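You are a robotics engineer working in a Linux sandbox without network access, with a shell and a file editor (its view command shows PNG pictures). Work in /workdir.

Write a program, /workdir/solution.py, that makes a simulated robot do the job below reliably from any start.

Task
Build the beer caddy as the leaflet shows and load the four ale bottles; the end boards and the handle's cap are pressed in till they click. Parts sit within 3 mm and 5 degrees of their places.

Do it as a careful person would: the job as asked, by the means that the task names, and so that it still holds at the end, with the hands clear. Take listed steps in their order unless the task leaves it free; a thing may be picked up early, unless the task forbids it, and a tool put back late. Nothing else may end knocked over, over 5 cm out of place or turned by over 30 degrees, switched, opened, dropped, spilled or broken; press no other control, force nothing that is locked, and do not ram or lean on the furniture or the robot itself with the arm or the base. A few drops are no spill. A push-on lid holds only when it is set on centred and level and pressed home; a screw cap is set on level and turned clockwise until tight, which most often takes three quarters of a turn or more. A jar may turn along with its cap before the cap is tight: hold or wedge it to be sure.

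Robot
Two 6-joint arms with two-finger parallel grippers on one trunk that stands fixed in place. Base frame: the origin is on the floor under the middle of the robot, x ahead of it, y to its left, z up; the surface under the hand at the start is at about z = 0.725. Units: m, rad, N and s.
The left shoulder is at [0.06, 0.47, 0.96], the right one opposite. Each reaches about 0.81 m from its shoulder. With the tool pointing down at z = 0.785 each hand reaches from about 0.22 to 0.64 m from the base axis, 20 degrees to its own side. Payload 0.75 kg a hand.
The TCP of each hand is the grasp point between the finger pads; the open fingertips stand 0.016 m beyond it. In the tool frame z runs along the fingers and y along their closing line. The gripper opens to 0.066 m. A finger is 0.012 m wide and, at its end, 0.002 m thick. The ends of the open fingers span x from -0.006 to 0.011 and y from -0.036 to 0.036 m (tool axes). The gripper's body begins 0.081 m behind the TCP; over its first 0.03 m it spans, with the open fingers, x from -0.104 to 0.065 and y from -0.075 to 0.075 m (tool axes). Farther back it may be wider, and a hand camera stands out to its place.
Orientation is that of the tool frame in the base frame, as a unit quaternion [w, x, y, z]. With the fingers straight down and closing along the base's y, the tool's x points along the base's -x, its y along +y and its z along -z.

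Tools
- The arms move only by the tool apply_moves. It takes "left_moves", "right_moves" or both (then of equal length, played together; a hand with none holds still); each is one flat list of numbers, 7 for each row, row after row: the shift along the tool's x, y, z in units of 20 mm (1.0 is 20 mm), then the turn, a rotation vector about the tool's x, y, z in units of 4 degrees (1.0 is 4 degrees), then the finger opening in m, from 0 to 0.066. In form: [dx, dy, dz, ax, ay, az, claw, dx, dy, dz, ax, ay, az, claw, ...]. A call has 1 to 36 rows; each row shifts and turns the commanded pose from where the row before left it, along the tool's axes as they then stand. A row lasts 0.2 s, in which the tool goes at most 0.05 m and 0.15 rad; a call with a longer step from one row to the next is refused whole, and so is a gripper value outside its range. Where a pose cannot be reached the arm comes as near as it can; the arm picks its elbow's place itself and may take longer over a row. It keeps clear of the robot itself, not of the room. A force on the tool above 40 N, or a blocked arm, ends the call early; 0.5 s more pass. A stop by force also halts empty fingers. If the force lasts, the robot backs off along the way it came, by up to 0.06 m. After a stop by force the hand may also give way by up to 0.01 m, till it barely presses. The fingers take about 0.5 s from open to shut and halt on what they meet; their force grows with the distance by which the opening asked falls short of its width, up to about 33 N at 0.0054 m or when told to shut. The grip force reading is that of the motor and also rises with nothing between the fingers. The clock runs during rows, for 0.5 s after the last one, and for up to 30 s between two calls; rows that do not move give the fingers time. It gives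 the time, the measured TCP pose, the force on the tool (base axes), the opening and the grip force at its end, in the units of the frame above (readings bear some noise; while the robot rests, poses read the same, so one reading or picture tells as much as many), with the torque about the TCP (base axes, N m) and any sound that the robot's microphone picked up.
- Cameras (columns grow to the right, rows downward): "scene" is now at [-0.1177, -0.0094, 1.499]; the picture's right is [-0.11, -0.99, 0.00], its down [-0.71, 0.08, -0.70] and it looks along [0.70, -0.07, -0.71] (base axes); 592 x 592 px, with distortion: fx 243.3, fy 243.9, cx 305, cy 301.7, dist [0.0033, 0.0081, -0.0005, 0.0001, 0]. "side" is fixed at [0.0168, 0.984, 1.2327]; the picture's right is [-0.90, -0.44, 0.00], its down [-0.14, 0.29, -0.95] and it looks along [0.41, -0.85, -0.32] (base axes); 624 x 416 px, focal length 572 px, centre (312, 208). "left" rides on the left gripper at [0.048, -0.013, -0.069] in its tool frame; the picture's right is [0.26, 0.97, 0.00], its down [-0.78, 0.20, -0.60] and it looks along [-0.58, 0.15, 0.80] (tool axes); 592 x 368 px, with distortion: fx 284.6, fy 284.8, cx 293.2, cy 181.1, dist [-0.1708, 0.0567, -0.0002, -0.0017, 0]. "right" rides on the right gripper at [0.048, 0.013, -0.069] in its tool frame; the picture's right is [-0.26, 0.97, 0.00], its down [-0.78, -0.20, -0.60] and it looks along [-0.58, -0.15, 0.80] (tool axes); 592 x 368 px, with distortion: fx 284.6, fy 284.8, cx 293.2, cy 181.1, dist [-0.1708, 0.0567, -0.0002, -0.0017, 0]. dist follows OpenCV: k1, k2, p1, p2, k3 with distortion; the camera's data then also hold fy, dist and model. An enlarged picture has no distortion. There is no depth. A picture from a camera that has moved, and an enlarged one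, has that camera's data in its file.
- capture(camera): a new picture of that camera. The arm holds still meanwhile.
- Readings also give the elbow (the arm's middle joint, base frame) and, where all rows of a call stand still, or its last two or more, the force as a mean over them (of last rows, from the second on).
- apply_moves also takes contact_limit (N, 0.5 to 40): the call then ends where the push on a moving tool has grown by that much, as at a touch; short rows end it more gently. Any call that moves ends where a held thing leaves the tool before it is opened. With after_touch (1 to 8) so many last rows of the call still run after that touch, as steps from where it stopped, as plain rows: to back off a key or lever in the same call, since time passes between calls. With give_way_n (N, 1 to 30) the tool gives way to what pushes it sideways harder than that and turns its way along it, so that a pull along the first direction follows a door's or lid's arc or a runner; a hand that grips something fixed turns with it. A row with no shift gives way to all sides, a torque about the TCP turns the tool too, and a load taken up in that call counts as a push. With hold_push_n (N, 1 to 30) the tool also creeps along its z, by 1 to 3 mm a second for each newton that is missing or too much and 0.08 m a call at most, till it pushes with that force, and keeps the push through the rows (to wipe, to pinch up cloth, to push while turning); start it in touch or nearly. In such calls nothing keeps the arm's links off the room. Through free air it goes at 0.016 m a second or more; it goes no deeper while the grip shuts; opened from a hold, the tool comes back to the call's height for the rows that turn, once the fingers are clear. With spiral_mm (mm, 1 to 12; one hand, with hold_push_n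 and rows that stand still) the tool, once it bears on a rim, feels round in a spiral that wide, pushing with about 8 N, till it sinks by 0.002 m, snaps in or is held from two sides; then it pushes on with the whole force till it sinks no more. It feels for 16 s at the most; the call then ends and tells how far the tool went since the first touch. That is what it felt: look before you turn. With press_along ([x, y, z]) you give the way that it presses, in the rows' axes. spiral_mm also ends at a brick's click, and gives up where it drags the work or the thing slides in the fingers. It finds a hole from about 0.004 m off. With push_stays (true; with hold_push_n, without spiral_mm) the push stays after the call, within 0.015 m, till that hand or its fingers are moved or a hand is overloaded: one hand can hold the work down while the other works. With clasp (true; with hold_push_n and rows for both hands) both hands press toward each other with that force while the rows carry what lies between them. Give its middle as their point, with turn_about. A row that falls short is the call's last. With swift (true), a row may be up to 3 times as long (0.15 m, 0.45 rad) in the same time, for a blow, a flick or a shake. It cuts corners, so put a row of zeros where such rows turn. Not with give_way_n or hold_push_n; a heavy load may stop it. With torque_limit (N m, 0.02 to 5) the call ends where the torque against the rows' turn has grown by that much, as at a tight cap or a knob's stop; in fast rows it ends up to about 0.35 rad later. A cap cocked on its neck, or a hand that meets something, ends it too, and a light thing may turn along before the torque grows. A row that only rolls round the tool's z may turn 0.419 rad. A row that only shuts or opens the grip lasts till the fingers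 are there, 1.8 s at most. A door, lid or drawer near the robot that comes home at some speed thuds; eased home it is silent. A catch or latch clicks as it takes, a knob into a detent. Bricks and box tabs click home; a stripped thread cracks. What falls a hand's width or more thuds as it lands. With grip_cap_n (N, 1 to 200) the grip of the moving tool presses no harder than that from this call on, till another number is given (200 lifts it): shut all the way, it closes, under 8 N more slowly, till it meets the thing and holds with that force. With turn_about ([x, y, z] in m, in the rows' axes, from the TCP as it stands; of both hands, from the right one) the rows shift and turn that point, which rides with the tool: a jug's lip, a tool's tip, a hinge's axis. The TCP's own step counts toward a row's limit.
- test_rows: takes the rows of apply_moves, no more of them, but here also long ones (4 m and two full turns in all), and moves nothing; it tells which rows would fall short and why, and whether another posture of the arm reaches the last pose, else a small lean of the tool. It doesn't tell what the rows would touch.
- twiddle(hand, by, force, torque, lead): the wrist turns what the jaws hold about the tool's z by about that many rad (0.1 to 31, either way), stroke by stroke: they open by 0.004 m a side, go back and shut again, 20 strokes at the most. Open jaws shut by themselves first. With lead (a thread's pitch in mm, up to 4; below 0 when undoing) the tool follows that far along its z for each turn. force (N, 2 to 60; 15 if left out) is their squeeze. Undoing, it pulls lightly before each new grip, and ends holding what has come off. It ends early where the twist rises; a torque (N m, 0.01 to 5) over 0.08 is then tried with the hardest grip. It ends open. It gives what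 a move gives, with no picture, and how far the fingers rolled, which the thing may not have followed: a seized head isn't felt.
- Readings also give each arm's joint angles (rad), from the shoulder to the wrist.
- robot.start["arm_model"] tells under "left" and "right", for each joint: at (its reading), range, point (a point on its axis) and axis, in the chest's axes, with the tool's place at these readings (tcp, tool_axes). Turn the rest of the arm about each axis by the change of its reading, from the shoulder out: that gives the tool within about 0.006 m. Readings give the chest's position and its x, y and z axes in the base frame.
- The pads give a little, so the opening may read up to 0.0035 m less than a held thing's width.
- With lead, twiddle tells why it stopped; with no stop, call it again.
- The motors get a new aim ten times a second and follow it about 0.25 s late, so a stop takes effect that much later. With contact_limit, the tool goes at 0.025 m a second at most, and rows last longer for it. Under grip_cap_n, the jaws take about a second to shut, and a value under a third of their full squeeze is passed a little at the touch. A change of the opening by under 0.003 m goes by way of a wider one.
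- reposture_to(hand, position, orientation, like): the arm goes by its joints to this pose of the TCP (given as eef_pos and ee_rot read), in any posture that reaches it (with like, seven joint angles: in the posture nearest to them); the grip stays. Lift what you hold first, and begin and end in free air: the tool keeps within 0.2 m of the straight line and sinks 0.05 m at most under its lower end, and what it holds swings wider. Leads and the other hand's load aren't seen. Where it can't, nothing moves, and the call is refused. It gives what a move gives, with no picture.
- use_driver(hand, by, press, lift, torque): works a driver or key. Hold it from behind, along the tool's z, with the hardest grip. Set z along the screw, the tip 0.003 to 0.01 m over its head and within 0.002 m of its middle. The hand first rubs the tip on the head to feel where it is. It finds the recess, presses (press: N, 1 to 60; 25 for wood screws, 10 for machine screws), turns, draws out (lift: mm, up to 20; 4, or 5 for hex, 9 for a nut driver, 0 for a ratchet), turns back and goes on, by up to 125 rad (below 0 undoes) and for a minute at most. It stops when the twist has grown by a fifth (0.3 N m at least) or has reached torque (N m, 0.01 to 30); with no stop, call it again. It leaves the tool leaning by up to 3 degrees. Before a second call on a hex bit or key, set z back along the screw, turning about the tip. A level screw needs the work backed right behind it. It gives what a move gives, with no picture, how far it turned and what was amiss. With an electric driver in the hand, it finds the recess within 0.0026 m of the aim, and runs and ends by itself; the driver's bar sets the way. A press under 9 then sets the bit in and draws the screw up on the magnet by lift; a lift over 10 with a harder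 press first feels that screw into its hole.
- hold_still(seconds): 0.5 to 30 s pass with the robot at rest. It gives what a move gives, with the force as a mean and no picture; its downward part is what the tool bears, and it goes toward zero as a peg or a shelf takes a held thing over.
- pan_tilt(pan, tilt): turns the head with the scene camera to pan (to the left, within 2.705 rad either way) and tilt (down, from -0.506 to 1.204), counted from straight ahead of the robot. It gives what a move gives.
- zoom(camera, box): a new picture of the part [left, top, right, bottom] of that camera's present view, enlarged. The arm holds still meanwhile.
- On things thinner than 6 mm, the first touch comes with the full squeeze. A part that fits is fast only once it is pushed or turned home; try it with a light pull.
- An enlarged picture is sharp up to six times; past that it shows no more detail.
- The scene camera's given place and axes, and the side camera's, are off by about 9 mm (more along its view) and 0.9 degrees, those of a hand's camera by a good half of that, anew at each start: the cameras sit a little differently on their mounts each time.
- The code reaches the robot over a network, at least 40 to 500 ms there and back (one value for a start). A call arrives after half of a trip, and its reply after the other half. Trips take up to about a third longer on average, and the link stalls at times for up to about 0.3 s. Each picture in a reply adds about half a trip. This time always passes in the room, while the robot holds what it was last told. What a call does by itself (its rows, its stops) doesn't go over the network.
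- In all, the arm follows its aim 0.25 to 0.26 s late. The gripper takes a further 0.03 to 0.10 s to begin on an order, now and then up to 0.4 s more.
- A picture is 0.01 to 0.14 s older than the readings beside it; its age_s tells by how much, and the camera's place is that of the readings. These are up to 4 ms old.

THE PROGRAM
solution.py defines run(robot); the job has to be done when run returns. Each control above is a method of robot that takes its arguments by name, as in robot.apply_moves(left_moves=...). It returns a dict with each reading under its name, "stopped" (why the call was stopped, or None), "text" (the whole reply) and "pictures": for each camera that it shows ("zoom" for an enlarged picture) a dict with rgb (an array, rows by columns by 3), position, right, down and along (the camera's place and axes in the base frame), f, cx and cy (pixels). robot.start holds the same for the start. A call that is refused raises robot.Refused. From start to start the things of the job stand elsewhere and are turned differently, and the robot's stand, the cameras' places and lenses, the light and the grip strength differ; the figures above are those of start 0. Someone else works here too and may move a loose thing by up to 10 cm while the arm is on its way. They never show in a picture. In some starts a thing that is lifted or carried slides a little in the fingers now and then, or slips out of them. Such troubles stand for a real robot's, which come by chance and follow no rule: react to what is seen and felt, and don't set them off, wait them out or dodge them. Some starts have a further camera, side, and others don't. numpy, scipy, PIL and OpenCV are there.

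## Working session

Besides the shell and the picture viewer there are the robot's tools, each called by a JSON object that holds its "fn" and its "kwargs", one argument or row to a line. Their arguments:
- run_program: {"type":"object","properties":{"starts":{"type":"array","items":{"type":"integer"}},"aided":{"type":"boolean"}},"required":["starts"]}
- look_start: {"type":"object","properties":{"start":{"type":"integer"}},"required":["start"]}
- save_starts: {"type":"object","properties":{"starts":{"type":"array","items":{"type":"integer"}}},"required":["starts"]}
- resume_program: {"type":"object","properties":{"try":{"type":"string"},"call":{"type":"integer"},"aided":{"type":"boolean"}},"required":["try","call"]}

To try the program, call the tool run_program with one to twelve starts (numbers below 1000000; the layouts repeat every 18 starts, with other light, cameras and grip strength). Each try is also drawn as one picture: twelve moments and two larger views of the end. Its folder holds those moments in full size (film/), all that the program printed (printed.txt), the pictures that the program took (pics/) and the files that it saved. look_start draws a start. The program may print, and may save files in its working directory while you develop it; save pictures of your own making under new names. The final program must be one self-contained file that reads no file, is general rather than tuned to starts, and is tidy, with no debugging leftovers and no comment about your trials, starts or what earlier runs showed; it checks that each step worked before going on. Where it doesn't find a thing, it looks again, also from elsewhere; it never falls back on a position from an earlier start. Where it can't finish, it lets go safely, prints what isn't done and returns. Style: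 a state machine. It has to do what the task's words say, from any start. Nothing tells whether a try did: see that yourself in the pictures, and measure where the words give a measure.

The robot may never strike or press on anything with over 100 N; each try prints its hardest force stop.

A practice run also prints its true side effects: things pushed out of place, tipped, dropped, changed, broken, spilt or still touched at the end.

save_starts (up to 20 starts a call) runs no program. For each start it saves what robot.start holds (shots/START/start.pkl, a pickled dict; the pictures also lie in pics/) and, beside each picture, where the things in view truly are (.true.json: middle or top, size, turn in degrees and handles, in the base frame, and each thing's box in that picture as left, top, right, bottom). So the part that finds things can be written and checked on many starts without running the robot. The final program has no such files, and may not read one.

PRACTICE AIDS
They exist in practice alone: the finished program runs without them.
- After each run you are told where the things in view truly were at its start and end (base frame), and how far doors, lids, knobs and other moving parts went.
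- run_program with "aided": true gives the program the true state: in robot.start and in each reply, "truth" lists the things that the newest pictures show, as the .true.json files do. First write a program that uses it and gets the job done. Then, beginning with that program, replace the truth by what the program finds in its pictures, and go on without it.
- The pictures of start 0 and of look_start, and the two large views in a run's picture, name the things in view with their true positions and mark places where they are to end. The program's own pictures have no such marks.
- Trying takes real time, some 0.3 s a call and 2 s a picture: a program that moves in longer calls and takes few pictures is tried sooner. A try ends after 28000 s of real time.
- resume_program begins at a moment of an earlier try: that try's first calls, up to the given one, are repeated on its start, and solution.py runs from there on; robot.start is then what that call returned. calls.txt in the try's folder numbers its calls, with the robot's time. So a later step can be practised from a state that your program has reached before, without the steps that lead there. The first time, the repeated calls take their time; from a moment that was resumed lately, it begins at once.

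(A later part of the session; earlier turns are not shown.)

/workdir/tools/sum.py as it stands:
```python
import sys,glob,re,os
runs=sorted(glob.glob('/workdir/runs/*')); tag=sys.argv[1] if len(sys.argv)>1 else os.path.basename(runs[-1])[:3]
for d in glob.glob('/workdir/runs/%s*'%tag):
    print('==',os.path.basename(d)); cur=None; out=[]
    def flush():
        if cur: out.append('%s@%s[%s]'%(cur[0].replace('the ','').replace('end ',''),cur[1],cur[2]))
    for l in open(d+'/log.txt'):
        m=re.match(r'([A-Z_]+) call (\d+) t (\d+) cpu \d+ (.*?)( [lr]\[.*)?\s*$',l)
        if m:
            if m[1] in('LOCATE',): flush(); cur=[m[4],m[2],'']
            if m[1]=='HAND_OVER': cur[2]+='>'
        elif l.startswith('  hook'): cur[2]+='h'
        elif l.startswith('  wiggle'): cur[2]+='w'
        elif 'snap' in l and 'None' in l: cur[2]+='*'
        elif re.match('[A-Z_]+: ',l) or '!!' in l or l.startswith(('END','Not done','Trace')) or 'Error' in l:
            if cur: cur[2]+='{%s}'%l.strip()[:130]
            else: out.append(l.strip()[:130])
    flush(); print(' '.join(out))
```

```bash
cd /workdir; python3 tools/sum.py | sed "s/{!! call [0-9]* t [0-9.]* None {'heard': 'thud'}}//g"
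```

```text
== 045_start102
aside bottle@59[] base@83[{GRASP: the fingers shut to 31 mm, not on the base}] base@105[] right board@126[>h*] left board@184[h*] back slat@228[ww] front slat@280[] handle@317[hh] handle's cap@377[h*] back left bottle@416[h] back right bottle@462[h] front left bottle@507[h] front right bottle@551[{CARRY: injected drop}{!! call 595 t 1496.9 stopped in row 10 (right hand): the held thing left the tool; the commanded pose is now the measured one {'st}{HOIST: stopped in row 10 (right hand): the held thing left the tool; the commanded pose is now the measured one}] front right bottle@603[h{END DONE call 663 t 1655 cpu 81 finished 11}]
== 045_start99
base@56[{GRASP: the base is no longer seen where it was}] base@72[] right board@94[h*] left board@141[h*] back slat@178[ww] front slat@232[] handle@271[hh] handle's cap@334[] aside bottle@339[] handle's cap@362[{!! call 392 t 909.4 None {'the right wrist leant on something, up to 35 N': '', 'hardest press of base, trunk or arm so far': '35 }hw{!! call 395 t 918.9 None {'the right wrist leant on something, up to 34 N': '', 'hardest press of base, trunk or arm so far': '35 }{!! call 396 t 920.7 None {'the right wrist leant on something, up to 19 N': '', 'hardest press of base, trunk or arm so far': '35 }{!! call 399 t 925.5 None {'the right wrist leant on something, up to 21 N': '', 'hardest press of base, trunk or arm so far': '35 }{!! call 400 t 928.3 None {'the right wrist leant on something, up to 22 N': '', 'hardest press of base, trunk or arm so far': '35 }*{!! call 402 t 935.3 None {'the right wrist leant on something, up to 21 N': '', 'hardest press of base, trunk or arm so far': '35 }{!! call 403 t 937.3 None {'the right wrist leant on something, up to 16 N': '', 'heard': 'pop', 'hardest press of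 base, trunk or a}{!! call 404 t 940.3 None {'the right wrist leant on something, up to 9 N': '', 'hardest press of base, trunk or arm so far': '35 N}{!! call 405 t 942.4 None {'hardest press of base, trunk or arm so far': '35 N'}}{!! call 406 t 945.4 None {'hardest press of base, trunk or arm so far': '35 N'}}{!! call 407 t 953.2 None {'hardest press of base, trunk or arm so far': '35 N'}}] back left bottle@408[{!! call 410 t 961.7 None {'hardest press of base, trunk or arm so far': '35 N'}}{!! call 411 t 965.4 None {'hardest press of base, trunk or arm so far': '35 N'}}{!! call 413 t 972.0 None {'hardest press of base, trunk or arm so far': '35 N'}}{!! call 415 t 976.7 None {'hardest press of base, trunk or arm so far': '35 N'}}{!! call 416 t 980.7 None {'hardest press of base, trunk or arm so far': '35 N'}}{!! call 417 t 982.7 None {'hardest press of base, trunk or arm so far': '35 N'}}{!! call 418 t 985.6 stopped in row 10 (right hand): the held thing left the tool; the commanded pose is now the measured one {'har}{GRASP: stopped in row 10 (right hand): the held thing left the tool; the commanded pose is now the measured one}{!! call 419 t 988.5 None {'hardest press of base, trunk or arm so far': '35 N'}}{!! call 420 t 990.3 None {'hardest press of base, trunk or arm so far': '35 N'}}{!! call 421 t 993.2 None {'hardest press of base, trunk or arm so far': '35 N'}}{!! call 422 t 998.5 None {'hardest press of base, trunk or arm so far': '35 N'}}{!! call 424 t 1004.2 None {'hardest press of base, trunk or arm so far': '35 N'}}{!! call 425 t 1009.2 None {'hardest press of base, trunk or arm so far': '35 N'}}{!! call 427 t 1015.9 None {'hardest press of base, trunk or arm so far': '35 N'}}{!! call 428 t 1023.9 None {'hardest press of base, trunk or arm so far': '35 N'}}{!!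 call 429 t 1025.1 None {'hardest press of base, trunk or arm so far': '35 N'}}{!! call 431 t 1029.8 None {'hardest press of base, trunk or arm so far': '35 N'}}{!! call 432 t 1034.0 None {'hardest press of base, trunk or arm so far': '35 N'}}{!! call 433 t 1038.2 None {'hardest press of base, trunk or arm so far': '35 N'}}{!! call 434 t 1042.2 None {'hardest press of base, trunk or arm so far': '35 N'}}{!! call 435 t 1044.2 None {'hardest press of base, trunk or arm so far': '35 N'}}{!! call 436 t 1046.9 None {'hardest press of base, trunk or arm so far': '35 N'}}{!! call 438 t 1055.8 None {'hardest press of base, trunk or arm so far': '35 N'}}{!! call 439 t 1060.1 None {'hardest press of base, trunk or arm so far': '35 N'}}{!! call 440 t 1064.9 None {'hardest press of base, trunk or arm so far': '35 N'}}{!! call 444 t 1071.8 None {'hardest press of base, trunk or arm so far': '35 N'}}{!! call 445 t 1076.0 None {'hardest press of base, trunk or arm so far': '35 N'}}{!! call 449 t 1080.7 None {'hardest press of base, trunk or arm so far': '35 N'}}{!! call 453 t 1086.5 None {'hardest press of base, trunk or arm so far': '35 N'}}w{!! call 457 t 1092.1 None {'hardest press of base, trunk or arm so far': '35 N'}}w{!! call 461 t 1098.1 None {'hardest press of base, trunk or arm so far': '35 N'}}w{!! call 465 t 1104.2 None {'hardest press of base, trunk or arm so far': '35 N'}}{!! call 469 t 1111.7 None {'hardest press of base, trunk or arm so far': '35 N'}}{!! call 473 t 1118.2 None {'hardest press of base, trunk or arm so far': '35 N'}}{!! call 474 t 1122.8 None {'hardest press of base, trunk or arm so far': '35 N'}}h{!! call 478 t 1128.1 None {'hardest press of base, trunk or arm so far': '35 N'}}{!! call 479 t 1129.9 None {'hardest press of base, trunk or arm so far': '35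 N'}}{!! call 480 t 1133.1 None {'hardest press of base, trunk or arm so far': '35 N'}}{!! call 481 t 1137.7 None {'hardest press of base, trunk or arm so far': '35 N'}}] back right bottle@482[{!! call 484 t 1143.7 None {'hardest press of base, trunk or arm so far': '35 N'}}{!! call 485 t 1147.6 None {'hardest press of base, trunk or arm so far': '35 N'}}{!! call 487 t 1156.2 None {'hardest press of base, trunk or arm so far': '35 N'}}{!! call 488 t 1161.0 None {'hardest press of base, trunk or arm so far': '35 N'}}{!! call 490 t 1165.8 None {'hardest press of base, trunk or arm so far': '35 N'}}{!! call 491 t 1169.8 None {'hardest press of base, trunk or arm so far': '35 N'}}{!! call 492 t 1171.8 None {'hardest press of base, trunk or arm so far': '35 N'}}{!! call 493 t 1174.6 None {'hardest press of base, trunk or arm so far': '35 N'}}{!! call 495 t 1183.3 None {'hardest press of base, trunk or arm so far': '35 N'}}{!! call 496 t 1189.1 None {'hardest press of base, trunk or arm so far': '35 N'}}{!! call 497 t 1193.5 None {'hardest press of base, trunk or arm so far': '35 N'}}{!! call 501 t 1200.1 None {'hardest press of base, trunk or arm so far': '35 N'}}{!! call 502 t 1204.3 None {'hardest press of base, trunk or arm so far': '35 N'}}{!! call 506 t 1208.9 None {'hardest press of base, trunk or arm so far': '35 N'}}{!! call 510 t 1214.8 None {'hardest press of base, trunk or arm so far': '35 N'}}{!! call 514 t 1222.6 None {'hardest press of base, trunk or arm so far': '35 N'}}{!! call 518 t 1229.1 None {'hardest press of base, trunk or arm so far': '35 N'}}{!! call 519 t 1233.7 None {'hardest press of base, trunk or arm so far': '35 N'}}h{!! call 523 t 1239.0 None {'hardest press of base, trunk or arm so far': '35 N'}}{!! call 524 t 1240.8 None {'hardest press of base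, trunk or arm so far': '35 N'}}{!! call 525 t 1244.0 None {'hardest press of base, trunk or arm so far': '35 N'}}{!! call 526 t 1248.0 None {'hardest press of base, trunk or arm so far': '35 N'}}] front left bottle@527[{!! call 529 t 1253.7 None {'hardest press of base, trunk or arm so far': '35 N'}}{!! call 530 t 1259.6 None {'hardest press of base, trunk or arm so far': '35 N'}}{!! call 532 t 1266.3 None {'hardest press of base, trunk or arm so far': '35 N'}}{!! call 534 t 1271.0 None {'hardest press of base, trunk or arm so far': '35 N'}}{!! call 535 t 1275.2 None {'hardest press of base, trunk or arm so far': '35 N'}}{!! call 536 t 1279.4 None {'hardest press of base, trunk or arm so far': '35 N'}}{!! call 537 t 1283.8 None {'hardest press of base, trunk or arm so far': '35 N'}}{!! call 538 t 1285.8 None {'hardest press of base, trunk or arm so far': '35 N'}}{!! call 539 t 1288.6 None {'hardest press of base, trunk or arm so far': '35 N'}}{!! call 541 t 1297.4 None {'hardest press of base, trunk or arm so far': '35 N'}}{!! call 542 t 1304.0 None {'hardest press of base, trunk or arm so far': '35 N'}}{!! call 543 t 1308.1 None {'hardest press of base, trunk or arm so far': '35 N'}}{!! call 547 t 1315.0 None {'hardest press of base, trunk or arm so far': '35 N'}}{!! call 548 t 1319.2 None {'hardest press of base, trunk or arm so far': '35 N'}}{!! call 552 t 1325.6 None {'hardest press of base, trunk or arm so far': '35 N'}}{!! call 553 t 1329.9 None {'hardest press of base, trunk or arm so far': '35 N'}}{!! call 554 t 1334.1 None {'hardest press of base, trunk or arm so far': '35 N'}}{!! call 558 t 1340.4 None {'hardest press of base, trunk or arm so far': '35 N'}}{!! call 562 t 1345.2 None {'hardest press of base, trunk or arm so far': '35 N'}}{!! call 566 t 1351.3 None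 {'hardest press of base, trunk or arm so far': '35 N'}}w{!! call 570 t 1357.3 None {'hardest press of base, trunk or arm so far': '35 N'}}{!! call 574 t 1365.0 None {'hardest press of base, trunk or arm so far': '35 N'}}{!! call 578 t 1371.8 None {'hardest press of base, trunk or arm so far': '35 N'}}{!! call 579 t 1376.4 None {'hardest press of base, trunk or arm so far': '35 N'}}h{!! call 583 t 1381.4 None {'hardest press of base, trunk or arm so far': '35 N'}}{!! call 584 t 1383.2 None {'hardest press of base, trunk or arm so far': '35 N'}}{!! call 585 t 1386.4 None {'hardest press of base, trunk or arm so far': '35 N'}}{!! call 586 t 1389.2 None {'hardest press of base, trunk or arm so far': '35 N'}}] front right bottle@587[{!! call 589 t 1394.3 None {'hardest press of base, trunk or arm so far': '35 N'}}{!! call 590 t 1401.0 None {'hardest press of base, trunk or arm so far': '35 N'}}{!! call 592 t 1404.5 None {'hardest press of base, trunk or arm so far': '35 N'}}{!! call 594 t 1409.2 None {'hardest press of base, trunk or arm so far': '35 N'}}{!! call 595 t 1413.4 None {'hardest press of base, trunk or arm so far': '35 N'}}{!! call 596 t 1417.6 None {'hardest press of base, trunk or arm so far': '35 N'}}{!! call 597 t 1421.6 None {'hardest press of base, trunk or arm so far': '35 N'}}{!! call 598 t 1423.5 None {'hardest press of base, trunk or arm so far': '35 N'}}{!! call 599 t 1426.3 None {'hardest press of base, trunk or arm so far': '35 N'}}{!! call 601 t 1432.5 None {'hardest press of base, trunk or arm so far': '35 N'}}{!! call 602 t 1435.7 None {'hardest press of base, trunk or arm so far': '35 N'}}{!! call 603 t 1441.1 None {'hardest press of base, trunk or arm so far': '35 N'}}{!! call 604 t 1443.1 None {'hardest press of base, trunk or arm so far': '35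 N'}}{!! call 605 t 1446.9 None {'hardest press of base, trunk or arm so far': '35 N'}}{!! call 606 t 1448.9 None {'hardest press of base, trunk or arm so far': '35 N'}}{CARRY: injected drop}{!! call 607 t 1450.7 None {'hardest press of base, trunk or arm so far': '35 N'}}{!! call 608 t 1453.9 None {'hardest press of base, trunk or arm so far': '35 N'}}{!! call 609 t 1458.2 None {'hardest press of base, trunk or arm so far': '35 N'}}{!! call 611 t 1462.1 None {'hardest press of base, trunk or arm so far': '35 N'}}{!! call 613 t 1466.0 None {'hardest press of base, trunk or arm so far': '35 N'}}{!! call 615 t 1469.9 None {'hardest press of base, trunk or arm so far': '35 N'}}{!! call 617 t 1475.2 None {'hardest press of base, trunk or arm so far': '35 N'}}{!! call 620 t 1482.9 None {'hardest press of base, trunk or arm so far': '35 N'}}{!! call 622 t 1489.7 None {'hardest press of base, trunk or arm so far': '35 N'}}{!! call 623 t 1495.3 None {'hardest press of base, trunk or arm so far': '35 N'}}{!! call 625 t 1502.8 None {'hardest press of base, trunk or arm so far': '35 N'}}{!! call 626 t 1510.0 None {'hardest press of base, trunk or arm so far': '35 N'}}{!! call 628 t 1514.7 None {'hardest press of base, trunk or arm so far': '35 N'}}{!! call 629 t 1518.9 None {'hardest press of base, trunk or arm so far': '35 N'}}{!! call 630 t 1522.9 None {'hardest press of base, trunk or arm so far': '35 N'}}{!! call 631 t 1524.9 None {'hardest press of base, trunk or arm so far': '35 N'}}{!! call 632 t 1527.8 None {'hardest press of base, trunk or arm so far': '35 N'}}{!! call 634 t 1536.4 None {'hardest press of base, trunk or arm so far': '35 N'}}{!! call 635 t 1539.2 None {'hardest press of base, trunk or arm so far': '35 N'}}{!! call 636 t 1543.2 None {'hardest press of base,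 trunk or arm so far': '35 N'}}{!! call 640 t 1550.0 None {'hardest press of base, trunk or arm so far': '35 N'}}{!! call 641 t 1554.2 None {'hardest press of base, trunk or arm so far': '35 N'}}{!! call 642 t 1558.4 None {'hardest press of base, trunk or arm so far': '35 N'}}{!! call 646 t 1565.0 None {'hardest press of base, trunk or arm so far': '35 N'}}{!! call 647 t 1569.2 None {'hardest press of base, trunk or arm so far': '35 N'}}{!! call 648 t 1573.4 None {'hardest press of base, trunk or arm so far': '35 N'}}{!! call 652 t 1579.8 None {'hardest press of base, trunk or arm so far': '35 N'}}{!! call 656 t 1584.6 None {'hardest press of base, trunk or arm so far': '35 N'}}{!! call 660 t 1590.8 None {'hardest press of base, trunk or arm so far': '35 N'}}{!! call 664 t 1598.5 None {'hardest press of base, trunk or arm so far': '35 N'}}{!! call 668 t 1604.7 None {'hardest press of base, trunk or arm so far': '35 N'}}{!! call 669 t 1609.1 None {'hardest press of base, trunk or arm so far': '35 N'}}h{!! call 673 t 1614.2 None {'hardest press of base, trunk or arm so far': '35 N'}}{!! call 674 t 1616.0 None {'hardest press of base, trunk or arm so far': '35 N'}}{!! call 675 t 1619.2 None {'hardest press of base, trunk or arm so far': '35 N'}}{!! call 676 t 1622.5 None {'hardest press of base, trunk or arm so far': '35 N'}}{!! call 678 t 1628.4 None {'hardest press of base, trunk or arm so far': '35 N'}}{!! call 679 t 1633.5 None {'hardest press of base, trunk or arm so far': '35 N'}}{!! call 681 t 1638.8 None {'hardest press of base, trunk or arm so far': '35 N'}}{END DONE call 681 t 1639 cpu 90 finished 11}]
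== 045_start100
aside bottle@74[] aside bottle@96[] base@118[] right board@142[h*] left board@176[h*] back slat@220[] front slat@273[ww] handle@320[hh] handle's cap@390[h*] back left bottle@448[h] back right bottle@492[h] front left bottle@539[h] front right bottle@585[{CARRY: injected drop}h{END DONE call 656 t 1482 cpu 68 finished 11}]
== 045_start103
aside cap@56[] base@78[{!! call 95 t 228.3 stopped in row 10 (right hand): the held thing left the tool; the commanded pose is now the measured one {'stop}{GRASP: stopped in row 10 (right hand): the held thing left the tool; the commanded pose is now the measured one}] base@99[] right board@123[>h*] left board@171[h*] back slat@224[>www] front slat@289[www] handle@348[hh] handle's cap@411[h*] back left bottle@450[wwwwh] back right bottle@510[h] front left bottle@553[h] front right bottle@598[{CARRY: injected drop}h{END DONE call 667 t 1618 cpu 73 finished 11}]
```

```bash
cd /workdir; ls; wc -l src/*.py; cat tools/sum.py; cat dev/harness.py; ls runs 2>/dev/null | tail -8
```

```text
dev
pics
runs
shots
solution.py
src
start0
tools
   146 src/a_math.py
   318 src/b_shapes.py
   111 src/c_picture.py
    66 src/d_linkage.py
   252 src/e_belief.py
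   298 src/f_arm.py
   184 src/g_scene.py
   229 src/h_search.py
   229 src/i_plan.py
   488 src/j_skill.py
   291 src/k_job.py
  2612 total
import sys,glob,re,os
runs=sorted(glob.glob('/workdir/runs/*')); tag=sys.argv[1] if len(sys.argv)>1 else os.path.basename(runs[-1])[:3]
for d in glob.glob('/workdir/runs/%s*'%tag):
    print('==',os.path.basename(d)); cur=None; out=[]
    def flush():
        if cur: out.append('%s@%s[%s]'%(cur[0].replace('the ','').replace('end ',''),cur[1],cur[2]))
    for l in open(d+'/log.txt'):
        m=re.match(r'([A-Z_]+) call (\d+) t (\d+) cpu \d+ (.*?)( [lr]\[.*)?\s*$',l)
        if m:
            if m[1] in('LOCATE',): flush(); cur=[m[4],m[2],'']
            if m[1]=='HAND_OVER': cur[2]+='>'
        elif l.startswith('  hook'): cur[2]+='h'
        elif l.startswith('  wiggle'): cur[2]+='w'
        elif 'snap' in l and 'None' in l: cur[2]+='*'
        elif re.match('[A-Z_]+: ',l) or '!!' in l or l.startswith(('END','Not done','Trace')) or 'Error' in l:
            if cur: cur[2]+='{%s}'%l.strip()[:130]
            else: out.append(l.strip()[:130])
    flush(); print(' '.join(out))
import os; os.environ['OMP_NUM_THREADS']=os.environ['OPENBLAS_NUM_THREADS']='1'
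import sys,pickle,time,re; sys.path.insert(0,'/workdir/dev')
import caddy
from caddy import *
cv2.setNumThreads(1)
try:
    import threadpoolctl; threadpoolctl.threadpool_limits(1)
except Exception: pass
np.set_printoptions(suppress=True,linewidth=200,precision=2)
KNOWN=('stopped','text','time_s','pictures','truth','chest position','chest axes','head pan, tilt','taken','stops so far')
class Rec:
    """logs every call"""
    cur=None
    def __init__(s,robot,n0=0): s.r=robot; s.start=robot.start; s.Refused=robot.Refused; s.n=n0; s.t=0; s.truth=robot.start.get('truth'); s.f=open('log.pkl','wb'); Rec.cur=s; s.out=sys.stdout; sys.stdout=open('log.txt','w',1)
    def __getattr__(s,n):
        if n.startswith('__'): raise AttributeError(n)
        def f(**k):
            r=getattr(s.r,n)(**k); s.n+=1; s.t=r.get('time_s',s.t)
            if r.get('truth'): s.truth=r['truth']
            pickle.dump((s.n,n,k,{a:b for a,b in r.items() if a!='pictures'}),s.f); s.f.flush()
            ex={a:b for a,b in r.items() if a not in KNOWN and 'of its own' not in a and not re.match('(left|right)(_(eef|ee_|ft_|wrist_t|gripper_w|grasp_f|joint a|elbow|mean f)| joints allow)',a)}
            if ex or r.get('stopped'): print('   !! call',s.n,'t',s.t,r.get('stopped'),ex)
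            return r
        return f
    def __reduce__(s): return (_cur,())
def _cur(): return Rec.cur
_run=Fit.run; VERBOSE=[True]
def run_fit(self):
    before=self.poses(); d0=[p.doubt(self.picture.camera) for p in self.parts]
    share=_run(self); pic=self.picture; n=Rec.cur.n if Rec.cur else getattr(pic,'tag',0)
    if not hasattr(pic,'im'): pic.im=cv2.resize(pic.rgb[...,::-1],None,fx=2,fy=2,interpolation=cv2.INTER_CUBIC)
    if share is not None:
        for p,m in zip(self.outline.pixels,self.met): cv2.circle(pic.im,tuple(np.clip(np.rint(((p+.5)*2-.5)*16),-1e5,1e5).astype(int)),14,(0,255,0) if m>.5 else (0,0,255),-1,cv2.LINE_AA,4)
    os.makedirs('ov',exist_ok=True); cv2.imwrite('ov/%03d.jpg'%n,pic.im)
    if VERBOSE[0]: print('   fit',n,'+'.join(p.name for p in self.parts),'n',len(self.outline),'share',share and round(share,2),'z',round(norm(self.moved),1),'moved',twist_of(inv(before[0])@self.poses()[0])*1e3,'doubt',d0[0]*1e3)
    return share
Fit.run=run_fit
def save(obj,name=None):
    pickle.dump(obj,open('state_%s.pkl'%(name or Rec.cur.n),'wb')); print('saved state at call',Rec.cur.n,'t',Rec.cur.t,'cpu',round(time.process_time()))
def truth_objs(things):
    import vis0; return vis0.truth_objs(things)
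def load(p):
    o=[]
    with open(p,'rb') as f:
        while True:
            try: o.append(pickle.load(f))
            except EOFError: return o
044_start90
044_start93
044_start95
044_start96
045_start100
045_start102
045_start103
045_start99
```

```bash
cd /workdir; grep -v "hardest press of base" runs/045_start99/log.txt | grep -v "^   fit" | awk '/LOCATE.*cap/{f=1} f{print; n++} n>45{exit}' | cut -c1-260; grep -h "hardest press" runs/045_*/log.txt | sed 's/.*{/{/' | sort | uniq -c | sort -rn | head
```

```text
LOCATE call 334 t 761 cpu 39 the handle's cap 
      see 335 scene cap NO 0.00/0/z0 0.00/0/z0 0.00/0/z0 moved 0.0 mm 0.0 deg
      see 335 scene bottle ok 0.75/157/z1 moved 0.3 mm 0.0 deg
      see 335 scene bottle ok 0.92/120/z1 moved 0.2 mm 0.0 deg
      see 335 scene bottle ok 0.84/156/z1 moved 0.2 mm 0.0 deg
      see 335 scene bottle ok 0.75/90/z1 moved 0.6 mm 0.0 deg
      see 336 side cap ok 0.81/108/z2 moved 1.5 mm 0.1 deg
      see 339 right cap ok 0.92/106/z1 moved 1.0 mm 0.1 deg
PLAN call 339 t 772 cpu 40 the handle's cap 
LOCATE call 339 t 772 cpu 40 aside bottle 
      see 340 scene cap NO 0.00/0/z0 0.00/0/z0 0.00/0/z0 moved 0.0 mm 0.0 deg
      see 340 scene bottle ok 0.76/157/z1 moved 0.3 mm 0.0 deg
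      see 340 scene bottle ok 0.92/120/z1 moved 0.2 mm 0.0 deg
      see 340 scene bottle ok 0.84/156/z1 moved 0.2 mm 0.0 deg
      see 340 scene bottle ok 0.75/90/z1 moved 0.6 mm 0.0 deg
      see 341 side cap ok 0.86/108/z2 moved 1.4 mm 0.0 deg
      see 343 right bottle ok 0.85/180/z2 moved 1.1 mm 0.1 deg
PLAN call 343 t 779 cpu 40 aside bottle 
GRASP call 343 t 779 cpu 40 aside bottle r[  0   1 190] z[ 0.2  0.2 -0.9][ 0.8  0.3  1.7  0.   0.8 -0.1]
      see 345 right bottle ok 0.82/89/z1 moved 0.7 mm 0.0 deg
  grip right 351 0 -> 27.0
      see 353 right bottle ok 0.59/78/z2 0.52/80/z3 0.80/80/z3 moved 21.0 mm 0.1 deg
PLAN call 353 t 807 cpu 41 aside bottle 
CARRY call 353 t 807 cpu 41 aside bottle 
FIT call 354 t 810 cpu 41 aside bottle 
      see 355 right bottle ok 0.85/79/z3 moved 2.7 mm 1.5 deg
      see 356 side bottle ok 0.71/161/z2 moved 1.5 mm 0.2 deg
RELEASE call 358 t 819 cpu 41 aside bottle 
  grip right 359 0.046 -> 45.6
CHECK call 360 t 824 cpu 41 aside bottle 
      see 362 right bottle ok 0.69/168/z2 0.74/169/z2 moved 4.1 mm 0.1 deg
  seated? [-1.2 -4.1  0.  -0.  -0.   0.1]
CHOOSE call 362 t 829 cpu 41 aside bottle 
LOCATE call 362 t 829 cpu 41 the handle's cap 
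      see 363 scene cap NO 0.00/0/z0 0.00/0/z0 0.00/0/z0 moved 0.0 mm 0.0 deg
      see 363 scene bottle ok 0.91/123/z1 moved 0.3 mm 0.0 deg
      see 363 scene bottle ok 0.67/181/z2 0.67/181/z1 0.68/181/z1 moved 1.1 mm 0.0 deg
      see 363 scene bottle ok 0.85/156/z1 moved 0.3 mm 0.0 deg
      see 363 scene bottle ok 0.72/90/z1 moved 0.6 mm 0.0 deg
      see 364 side cap ok 0.83/108/z1 moved 1.0 mm 0.1 deg
      see 366 right cap ok 0.86/102/z1 moved 0.5 mm 0.0 deg
PLAN call 366 t 834 cpu 41 the handle's cap 
GRASP call 366 t 834 cpu 42 the handle's cap r[ 0 -6 19] z[ 0.2 -0.2 -0.9][ 1.   0.6  1.9 -0.5  0.8 -1.1]
      see 368 right cap ok 0.98/62/z1 moved 0.4 mm 0.0 deg
  grip right 372 0 -> 28.5
      see 374 right cap ok 0.90/62/z1 moved 2.4 mm 0.5 deg
    145 {'hardest press of base, trunk or arm so far': '35 N'}
      2 {'the right wrist leant on something, up to 21 N': '', 'hardest press of base, trunk or arm so far': '35 N'}
      1 {'the right wrist leant on something, up to 9 N': '', 'hardest press of base, trunk or arm so far': '35 N'}
      1 {'the right wrist leant on something, up to 35 N': '', 'hardest press of base, trunk or arm so far': '35 N'}
      1 {'the right wrist leant on something, up to 34 N': '', 'hardest press of base, trunk or arm so far': '35 N'}
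      1 {'the right wrist leant on something, up to 22 N': '', 'heard': 'snap', 'hardest press of base, trunk or arm so far': '35 N'}
      1 {'the right wrist leant on something, up to 22 N': '', 'hardest press of base, trunk or arm so far': '35 N'}
      1 {'the right wrist leant on something, up to 19 N': '', 'hardest press of base, trunk or arm so far': '35 N'}
      1 {'the right wrist leant on something, up to 16 N': '', 'heard': 'pop', 'hardest press of base, trunk or arm so far': '35 N'}
      1 {'hardest press of base, trunk or arm so far': '35 N', 'stopped in row 10 (right hand)': 'the held thing left the tool; the commanded pose is now the measured one'}
```

```bash
cd /workdir; cat src/f_arm.py
```

```text
# ---------------------------------------------------------------- the arms

class Setback(Exception):
    """A step did not work."""


class Obstacles:
    """Hulls and balls that an arm has to keep clear of."""

    def __init__(self, hulls, balls=()):
        self.hulls = [np.float32(hull) for hull in hulls]
        self.planes = np.vstack(self.hulls)
        self.starts = np.cumsum([0] + [len(hull) for hull in hulls[:-1]])
        self.balls = np.reshape(balls, (-1, 4))

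    def gaps(self, balls):
        """The free space round each ball, up to 5 cm."""
        centres, radii = np.float32(balls[..., :3].reshape(-1, 3)), balls[..., 3].ravel()
        gaps = radii + 0.05
        low, high = centres.min(0), centres.max(0)
        nearest = np.minimum(self.planes[:, :3] * low, self.planes[:, :3] * high).sum(1) + self.planes[:, 3]
        for hull, least in zip(self.hulls, np.maximum.reduceat(nearest, self.starts)):
            if least < 0.09:
                gaps = np.minimum(gaps, (hull[:, :3] @ centres.T + hull[:, 3:]).max(0))
        near = self.balls[((self.balls[:, :3] > low - 0.13) & (self.balls[:, :3] < high + 0.13)).all(1)]
        if len(near):
            gaps = np.minimum(gaps, (cdist(centres, near[:, :3]) - near[:, 3]).min(1))
        return (gaps - radii).reshape(balls.shape[:-1])


class Route:
    """A free way between two postures: random trees grow from both till they meet.

    Near its ends the way may be as tight as the ends are. A heavy load is kept level.
    """

    def __init__(self, arm, ends, obstacles, hand, load):
        self.arm, self.ends, self.obstacles, self.hand = arm, np.array(ends), obstacles, hand
        self.weight, self.random = WEIGHTS[load.name] if load else 0, arm.scene.belief.random
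        self.level = self.weight > 1
        self.anchors = arm.balls(self.ends, hand)
        self.tight = np.minimum(obstacles.gaps(self.anchors) - 3 * MM, 6 * MM)
        self.least_slack, self.margin = min(arm.linkage.slack(self.ends, self.weight).min() - 0.01, 0), 0

    def advance(self, a, b):
        """The free postures at the start of the leg from a to b, and whether that is all of it."""
        fine = self.arm.leg(a, b, 0.018, self.level)
        sound = ((self.arm.linkage.slack(fine, self.weight) > self.least_slack)
                 & (np.abs(np.diff([a, *fine], axis=0)).max(1) < 0.25))
        for first in range(0, len(fine), 12):
            balls = self.arm.balls(fine[first:first + 12], self.hand)
            away = np.linalg.norm(balls[:, None] - self.anchors, axis=3)
            needed = np.minimum((self.tight + 0.12 * away).min(1), self.margin)
            free = sound[first:first + 12] & (self.obstacles.gaps(balls) >= needed).all(1)
            if not free.all():
                return fine[:first + free.argmin()], False
        return fine, True

    def sample(self, tree, scatter):
        """A posture near the tree or near the straight way."""
        random = self.random
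        for _ in range(30):
            a, b = self.arm.pose_at(np.array([tree[random.integers(len(tree))][-1], self.ends[random.integers(2)]]))
            T = blend(a, b, random.uniform() ** 2) @ shift(-random.uniform(0, 0.08) * Z * (random.uniform() < 0.3))
            T[:3, :3] = rot(random.normal(0, 4 * scatter * random.uniform(), 3) * (Z if self.level else 1)) @ T[:3, :3]
            T[:3, 3] += scatter * (random.normal(size=3) * random.uniform() + random.uniform(0, 2) * Z)
            q = self.arm.posture(T)
            if self.arm.linkage.slack(q, self.weight) > 0.03:
                break
        return q

    def extend(self, tree, goal):
        """Grows the tree, a list of ways from its root, toward a posture; tells whether it got there."""
        way = tree[np.argmin(np.square(np.array([way[-1] for way in tree]) - goal) @ [4, 4, 2, 1, 1, 0.5])]
        free, arrived = self.advance(way[-1], goal)
        if arrived or len(free) > 3:
            tree.append(way + [goal if arrived else free[-2]])
        return arrived

    def shortened(self, way):
        corners = [way.pop(0)]
        while way:
            farthest = next((k for k in range(len(way) - 1, 0, -1) if self.advance(corners[-1], way[k])[1]), 0)
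            corners.append(way[farthest])
            way = way[farthest + 1:]
        return corners

    def find(self):
        trees = [[self.ends[0]]], [[self.ends[1]]]
        for count in range(1000):
            self.margin = np.interp(count, (60, 300), (0.022, 0.009))
            tree, other = trees[::(-1) ** count]
            size = len(tree)
            if count == 300:
                for corner in self.arm.last_way:
                    self.extend(tree, corner)
            elif count:
                self.extend(tree, self.sample(tree, np.interp(count, (0, 150), (0.04, 0.14))))
            if (not count or len(tree) > size) and self.extend(other, tree[-1][-1]):
                corners = self.arm.last_way = self.shortened(trees[0][-1] + trees[1][-1][-2::-1])
                pace = np.interp(self.weight, (0, 2, 5), (0.03, 0.02, 0.012))
                legs = [self.arm.leg(a, b, pace, self.level) for a, b in zip(corners, corners[1:])]
                return [*np.vstack(legs), self.ends[1], self.ends[1]]
        return None


class Arm:
    """One arm with its camera. Postures are joint readings; poses are true ones, as believed.

    The joints are soft, so every command leads the wanted posture by what weight, friction and
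    the wanted push take away from it.
    """

    PLAY = spread_of(0.6, 0.08)
    STIFFNESS = np.array([50, 260, 240, 60, 95, 25])
    FRICTION = np.array([3.5, 10, 5.5, 3, 3, 5]) * 1e-3
    SHIVER = np.outer([*np.linspace(3.6, 1, 12) * (-1) ** np.arange(12), 0, 0], [3, 13, -10, 4, 5, 6]) * 1e-3

    def __init__(self, scene, side):
        start, belief = scene.robot.start, scene.belief
        self.scene, self.side, self.held, self.claw = scene, side, None, OPEN
        self.grips, self.slop, self.bound_for, self.last_way = None, 0.02, [], []
        self.linkage = Linkage(start["arm_model"][side])
        self.root = shift(self.linkage.shoulder + start["chest position"])
        outward = np.sign(self.root[1, 3])
        self.home = pose(rot(-0.4 * outward * Z) @ rot(2.9 * Y), (0.35, 0.39 * outward, 1.06))
        self.shoulder = Frame(belief, None, self.root, spread_of((6, 4, 2), 0.3))
        self.joints = Joints(belief, self.shoulder, self.linkage, np.array([0.7, 0.7, 0.7, 2.5, 3, 5]) * DEG)
        self.tool = Frame(belief, self.joints, np.eye(4), self.PLAY)
        self.fingers = Part(belief, "fingers", None, self.tool, spread=spread_of(0.5, 0.5))
        self.note(start)
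        self.restart(self.root @ self.linkage.tool(self.q + self.droop(self.q)))
        picture = start["pictures"][side]
        self.mount = inv(self.reading) @ lens_pose(picture)
        self.camera = Camera(belief, side, picture, self.tool, self.mount, spread_of(4, 0.4))

    def restart(self, command):
        self.command, self.aim, self.settled = command, self.q, 0
        self.thrust = self.lag = np.zeros(6)

    def note(self, reply):
        w, *axis = reply[self.side + "_ee_rot"]
        self.read(pose(rot(unit(axis) * 2 * np.arctan2(norm(axis), w)), reply[self.side + "_eef_pos"]))
        self.width = reply[self.side + "_gripper_width"]
        self.fingers.shape = finger_shape(round(self.width, 3))

    def read(self, reading):
        self.reading, self.q = reading, self.linkage.solve(inv(self.root) @ reading)
        kept = np.exp(-norm(self.q - self.joints.read))
        self.tool.fade(kept, self.PLAY)
        self.tool.T = blend(np.eye(4), self.tool.T, kept)
        self.joints.read = self.q
        self.joints.correct(0)

    def posture(self, T):
        return self.linkage.solve(inv(self.shoulder.T) @ T @ inv(self.tool.T)) - self.joints.offsets

    def pose_at(self, q):
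        return self.shoulder.T @ self.linkage.tool(q + self.joints.offsets) @ self.tool.T

    def bringing(self, T):
        """The tool's pose that brings the held part to T."""
        return T @ inv(self.held.T)

    def hand(self):
        if self.held:
            return np.vstack([hand_balls(self.width), moved(self.held.shape.balls, self.held.T)])
        return hand_balls(self.claw)

    def balls(self, postures, hand):
        """Balls round the forearm and the hand, for each posture."""
        _, _, elbow, wrist, _, _, tool = self.linkage.links(postures + self.joints.offsets)
        along = np.linspace(0, 1, 9)[:, None]
        forearm = elbow[:, None, :3, 3] * (1 - along) + wrist[:, None, :3, 3] * along
        centres = np.concatenate([forearm, apply_each(tool, hand[:, :3])], 1)
        radii = np.broadcast_to(np.r_[np.full(9, 0.042), hand[:, 3] + self.slop], centres.shape[:2])
        return np.dstack([apply(self.shoulder.T, centres), radii])

    def hulls(self):
        """What the arm hides from a camera."""
        links = self.linkage.links(self.q + self.joints.offsets)
        return (placed(GRIPPER.hulls + self.fingers.shape.hulls, self.shoulder.T @ links[6])
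                + placed(FOREARM.hulls, self.shoulder.T @ links[4]))

    def clearance(self, postures, obstacles, hand):
        """The least free space in each posture; negative where the arm can't take it."""
        gaps = np.full(len(postures), -1.0)
        within = np.flatnonzero(self.linkage.slack(postures) > 0)
        for first in range(0, len(within), 60):
            some = within[first:first + 60]
            gaps[some] = obstacles.gaps(self.balls(postures[some], hand)).min(1)
        return gaps

    def give(self, q, *loads):
        """How far the joints yield to loads, each a link, a point on it and the force that it exerts."""
        frames = np.array(self.linkage.links(q))
        axes, torques = frames[np.arange(6), :3, Linkage.AXES], np.zeros(6)
        for link, point, force in loads:
            levers = apply(frames[link], point) - frames[:link, :3, 3]
            torques[:link] += (axes[:link] * (levers @ skew(force))).sum(1)
        return torques * self.linkage.signs / self.STIFFNESS

    def droop(self, q):
        loads = [(link, ZERO, weight * Z) for link, weight in Linkage.WEIGHTS.items()]
        if self.held:
            loads.append((6, apply(self.held.T, self.held.shape.middle()), WEIGHTS[self.held.name] * Z))
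        return self.give(q, *loads)

    def rows(self, postures):
        """The rows that take the command through these postures."""
        rows = []
        for T in self.root @ self.linkage.tool(np.array([q + self.droop(q) + self.lag for q in postures])):
            step = twist_of(inv(self.command) @ T)
            step /= max(1, norm(step[:3]) / 0.049, norm(step[3:]) / 0.148)
            rows.append([*step[:3] / 0.02, *step[3:] / (4 * DEG), self.claw])
            self.command = self.command @ nudge(step)
        return rows

    def follow(self, postures):
        self.aim = postures[-1]
        self.thrust = self.lag = np.zeros(6)
        self.scene.play({self: self.rows(postures)})

    def leg(self, a, b, pace, straight):
        """Postures from a to b that start and end gently; pace is the tool's way in a row."""
        A, *_, B = stages = self.linkage.tool(np.linspace(a, b, 2 if straight else 6))
        way = sum(max(norm((T - S)[:3, 3]), 0.36 * angle_between(S, T)) for S, T in zip(stages, stages[1:]))
        shares = ramp(max(way / pace, np.abs(a - b).max() / 0.11))
        if not straight:
            return a + np.outer(shares, b - a)
        return self.linkage.solve(np.array([blend(A, B, share) for share in shares]))

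    def nearby(self, T):
        """The posture for a pose that is to be reached in a straight line."""
        q = self.posture(T)
        if self.linkage.slack(self.leg(self.aim, q, 0.01, True)).min() < -0.095 or np.abs(q - self.aim).max() > 3:
            raise Setback(f"the {self.side} arm can't reach")
        return q

    def stroke(self, T, *pushes, pace=0.005, dwell=2):
        """Rows for a slow straight move to T that builds up pushes, each a point of the tool and a force."""
        q = self.nearby(T)
        thrust = self.give(q, *[(6, point, force) for point, force in pushes])
        path = self.leg(self.aim + self.thrust, q + thrust, pace, True)
        path += self.FRICTION * np.tanh((q + thrust - self.q) / 0.004)
        self.aim, self.thrust = q, thrust
        return self.rows([*path] + [path[-1]] * dwell + [q + thrust] * bool(dwell))

    def glide(self, T, *pushes, pace=0.005):
        self.scene.play({self: self.stroke(T, *pushes, pace=pace)})

    def allow_for_lag(self):
        """Makes further strokes lead by most of what the last one, in free air, fell short."""
        self.lag = np.clip(self.lag + 0.7 * (self.aim - self.q), -0.015, 0.015)

    def settle(self, T):
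        """Brings the tool to rest at T in free air; a dying shiver frees the joints from their friction."""
        for _ in range(3):
            q = self.nearby(T)
            self.follow([*self.leg(self.aim, q, 0.012, True), *(q + self.SHIVER)])
            self.settled += 1
            shown = self.root @ self.linkage.tool(self.q + self.droop(self.q))
            self.command = blend(self.command, shown, max(1 / self.settled, 0.4))
            if self.miss(T) < 2 * MM:
                break

    def miss(self, T):
        return norm(twist_of(inv(T) @ self.tool.world()) * [1, 1, 1, 0.1, 0.1, 0.1])

    def grip(self, opening):
        self.claw = opening
        self.scene.play({self: self.rows([self.aim + self.thrust] * 5)})

    def has_hold(self):
        return abs(self.width - self.grips.width) < 6 * MM

    def let_go(self):
        self.held, self.thrust = None, np.zeros(6)
        self.grip(self.grips.opening)

    def travel(self, T):
        ends, obstacles = np.array([self.aim, self.posture(T)]), self.scene.obstacles(self)
        if obstacles.gaps(self.balls(ends, self.hand())).min() < 0:
            obstacles = self.scene.obstacles(self, ignore=self.scene.lost)
        route = Route(self, ends, obstacles, self.hand(), self.held)
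        postures = route.tight[1].min() > -0.015 and route.find()
        if not postures:
            raise Setback(f"the {self.side} arm has no free way")
        self.follow(postures)

    def back_off(self, by):
        self.glide(self.pose_at(self.aim) @ shift(-by * Z), pace=0.008)

    def retire(self):
        if not self.held and self.miss(self.home) > 0.05:
            self.travel(self.home)
```

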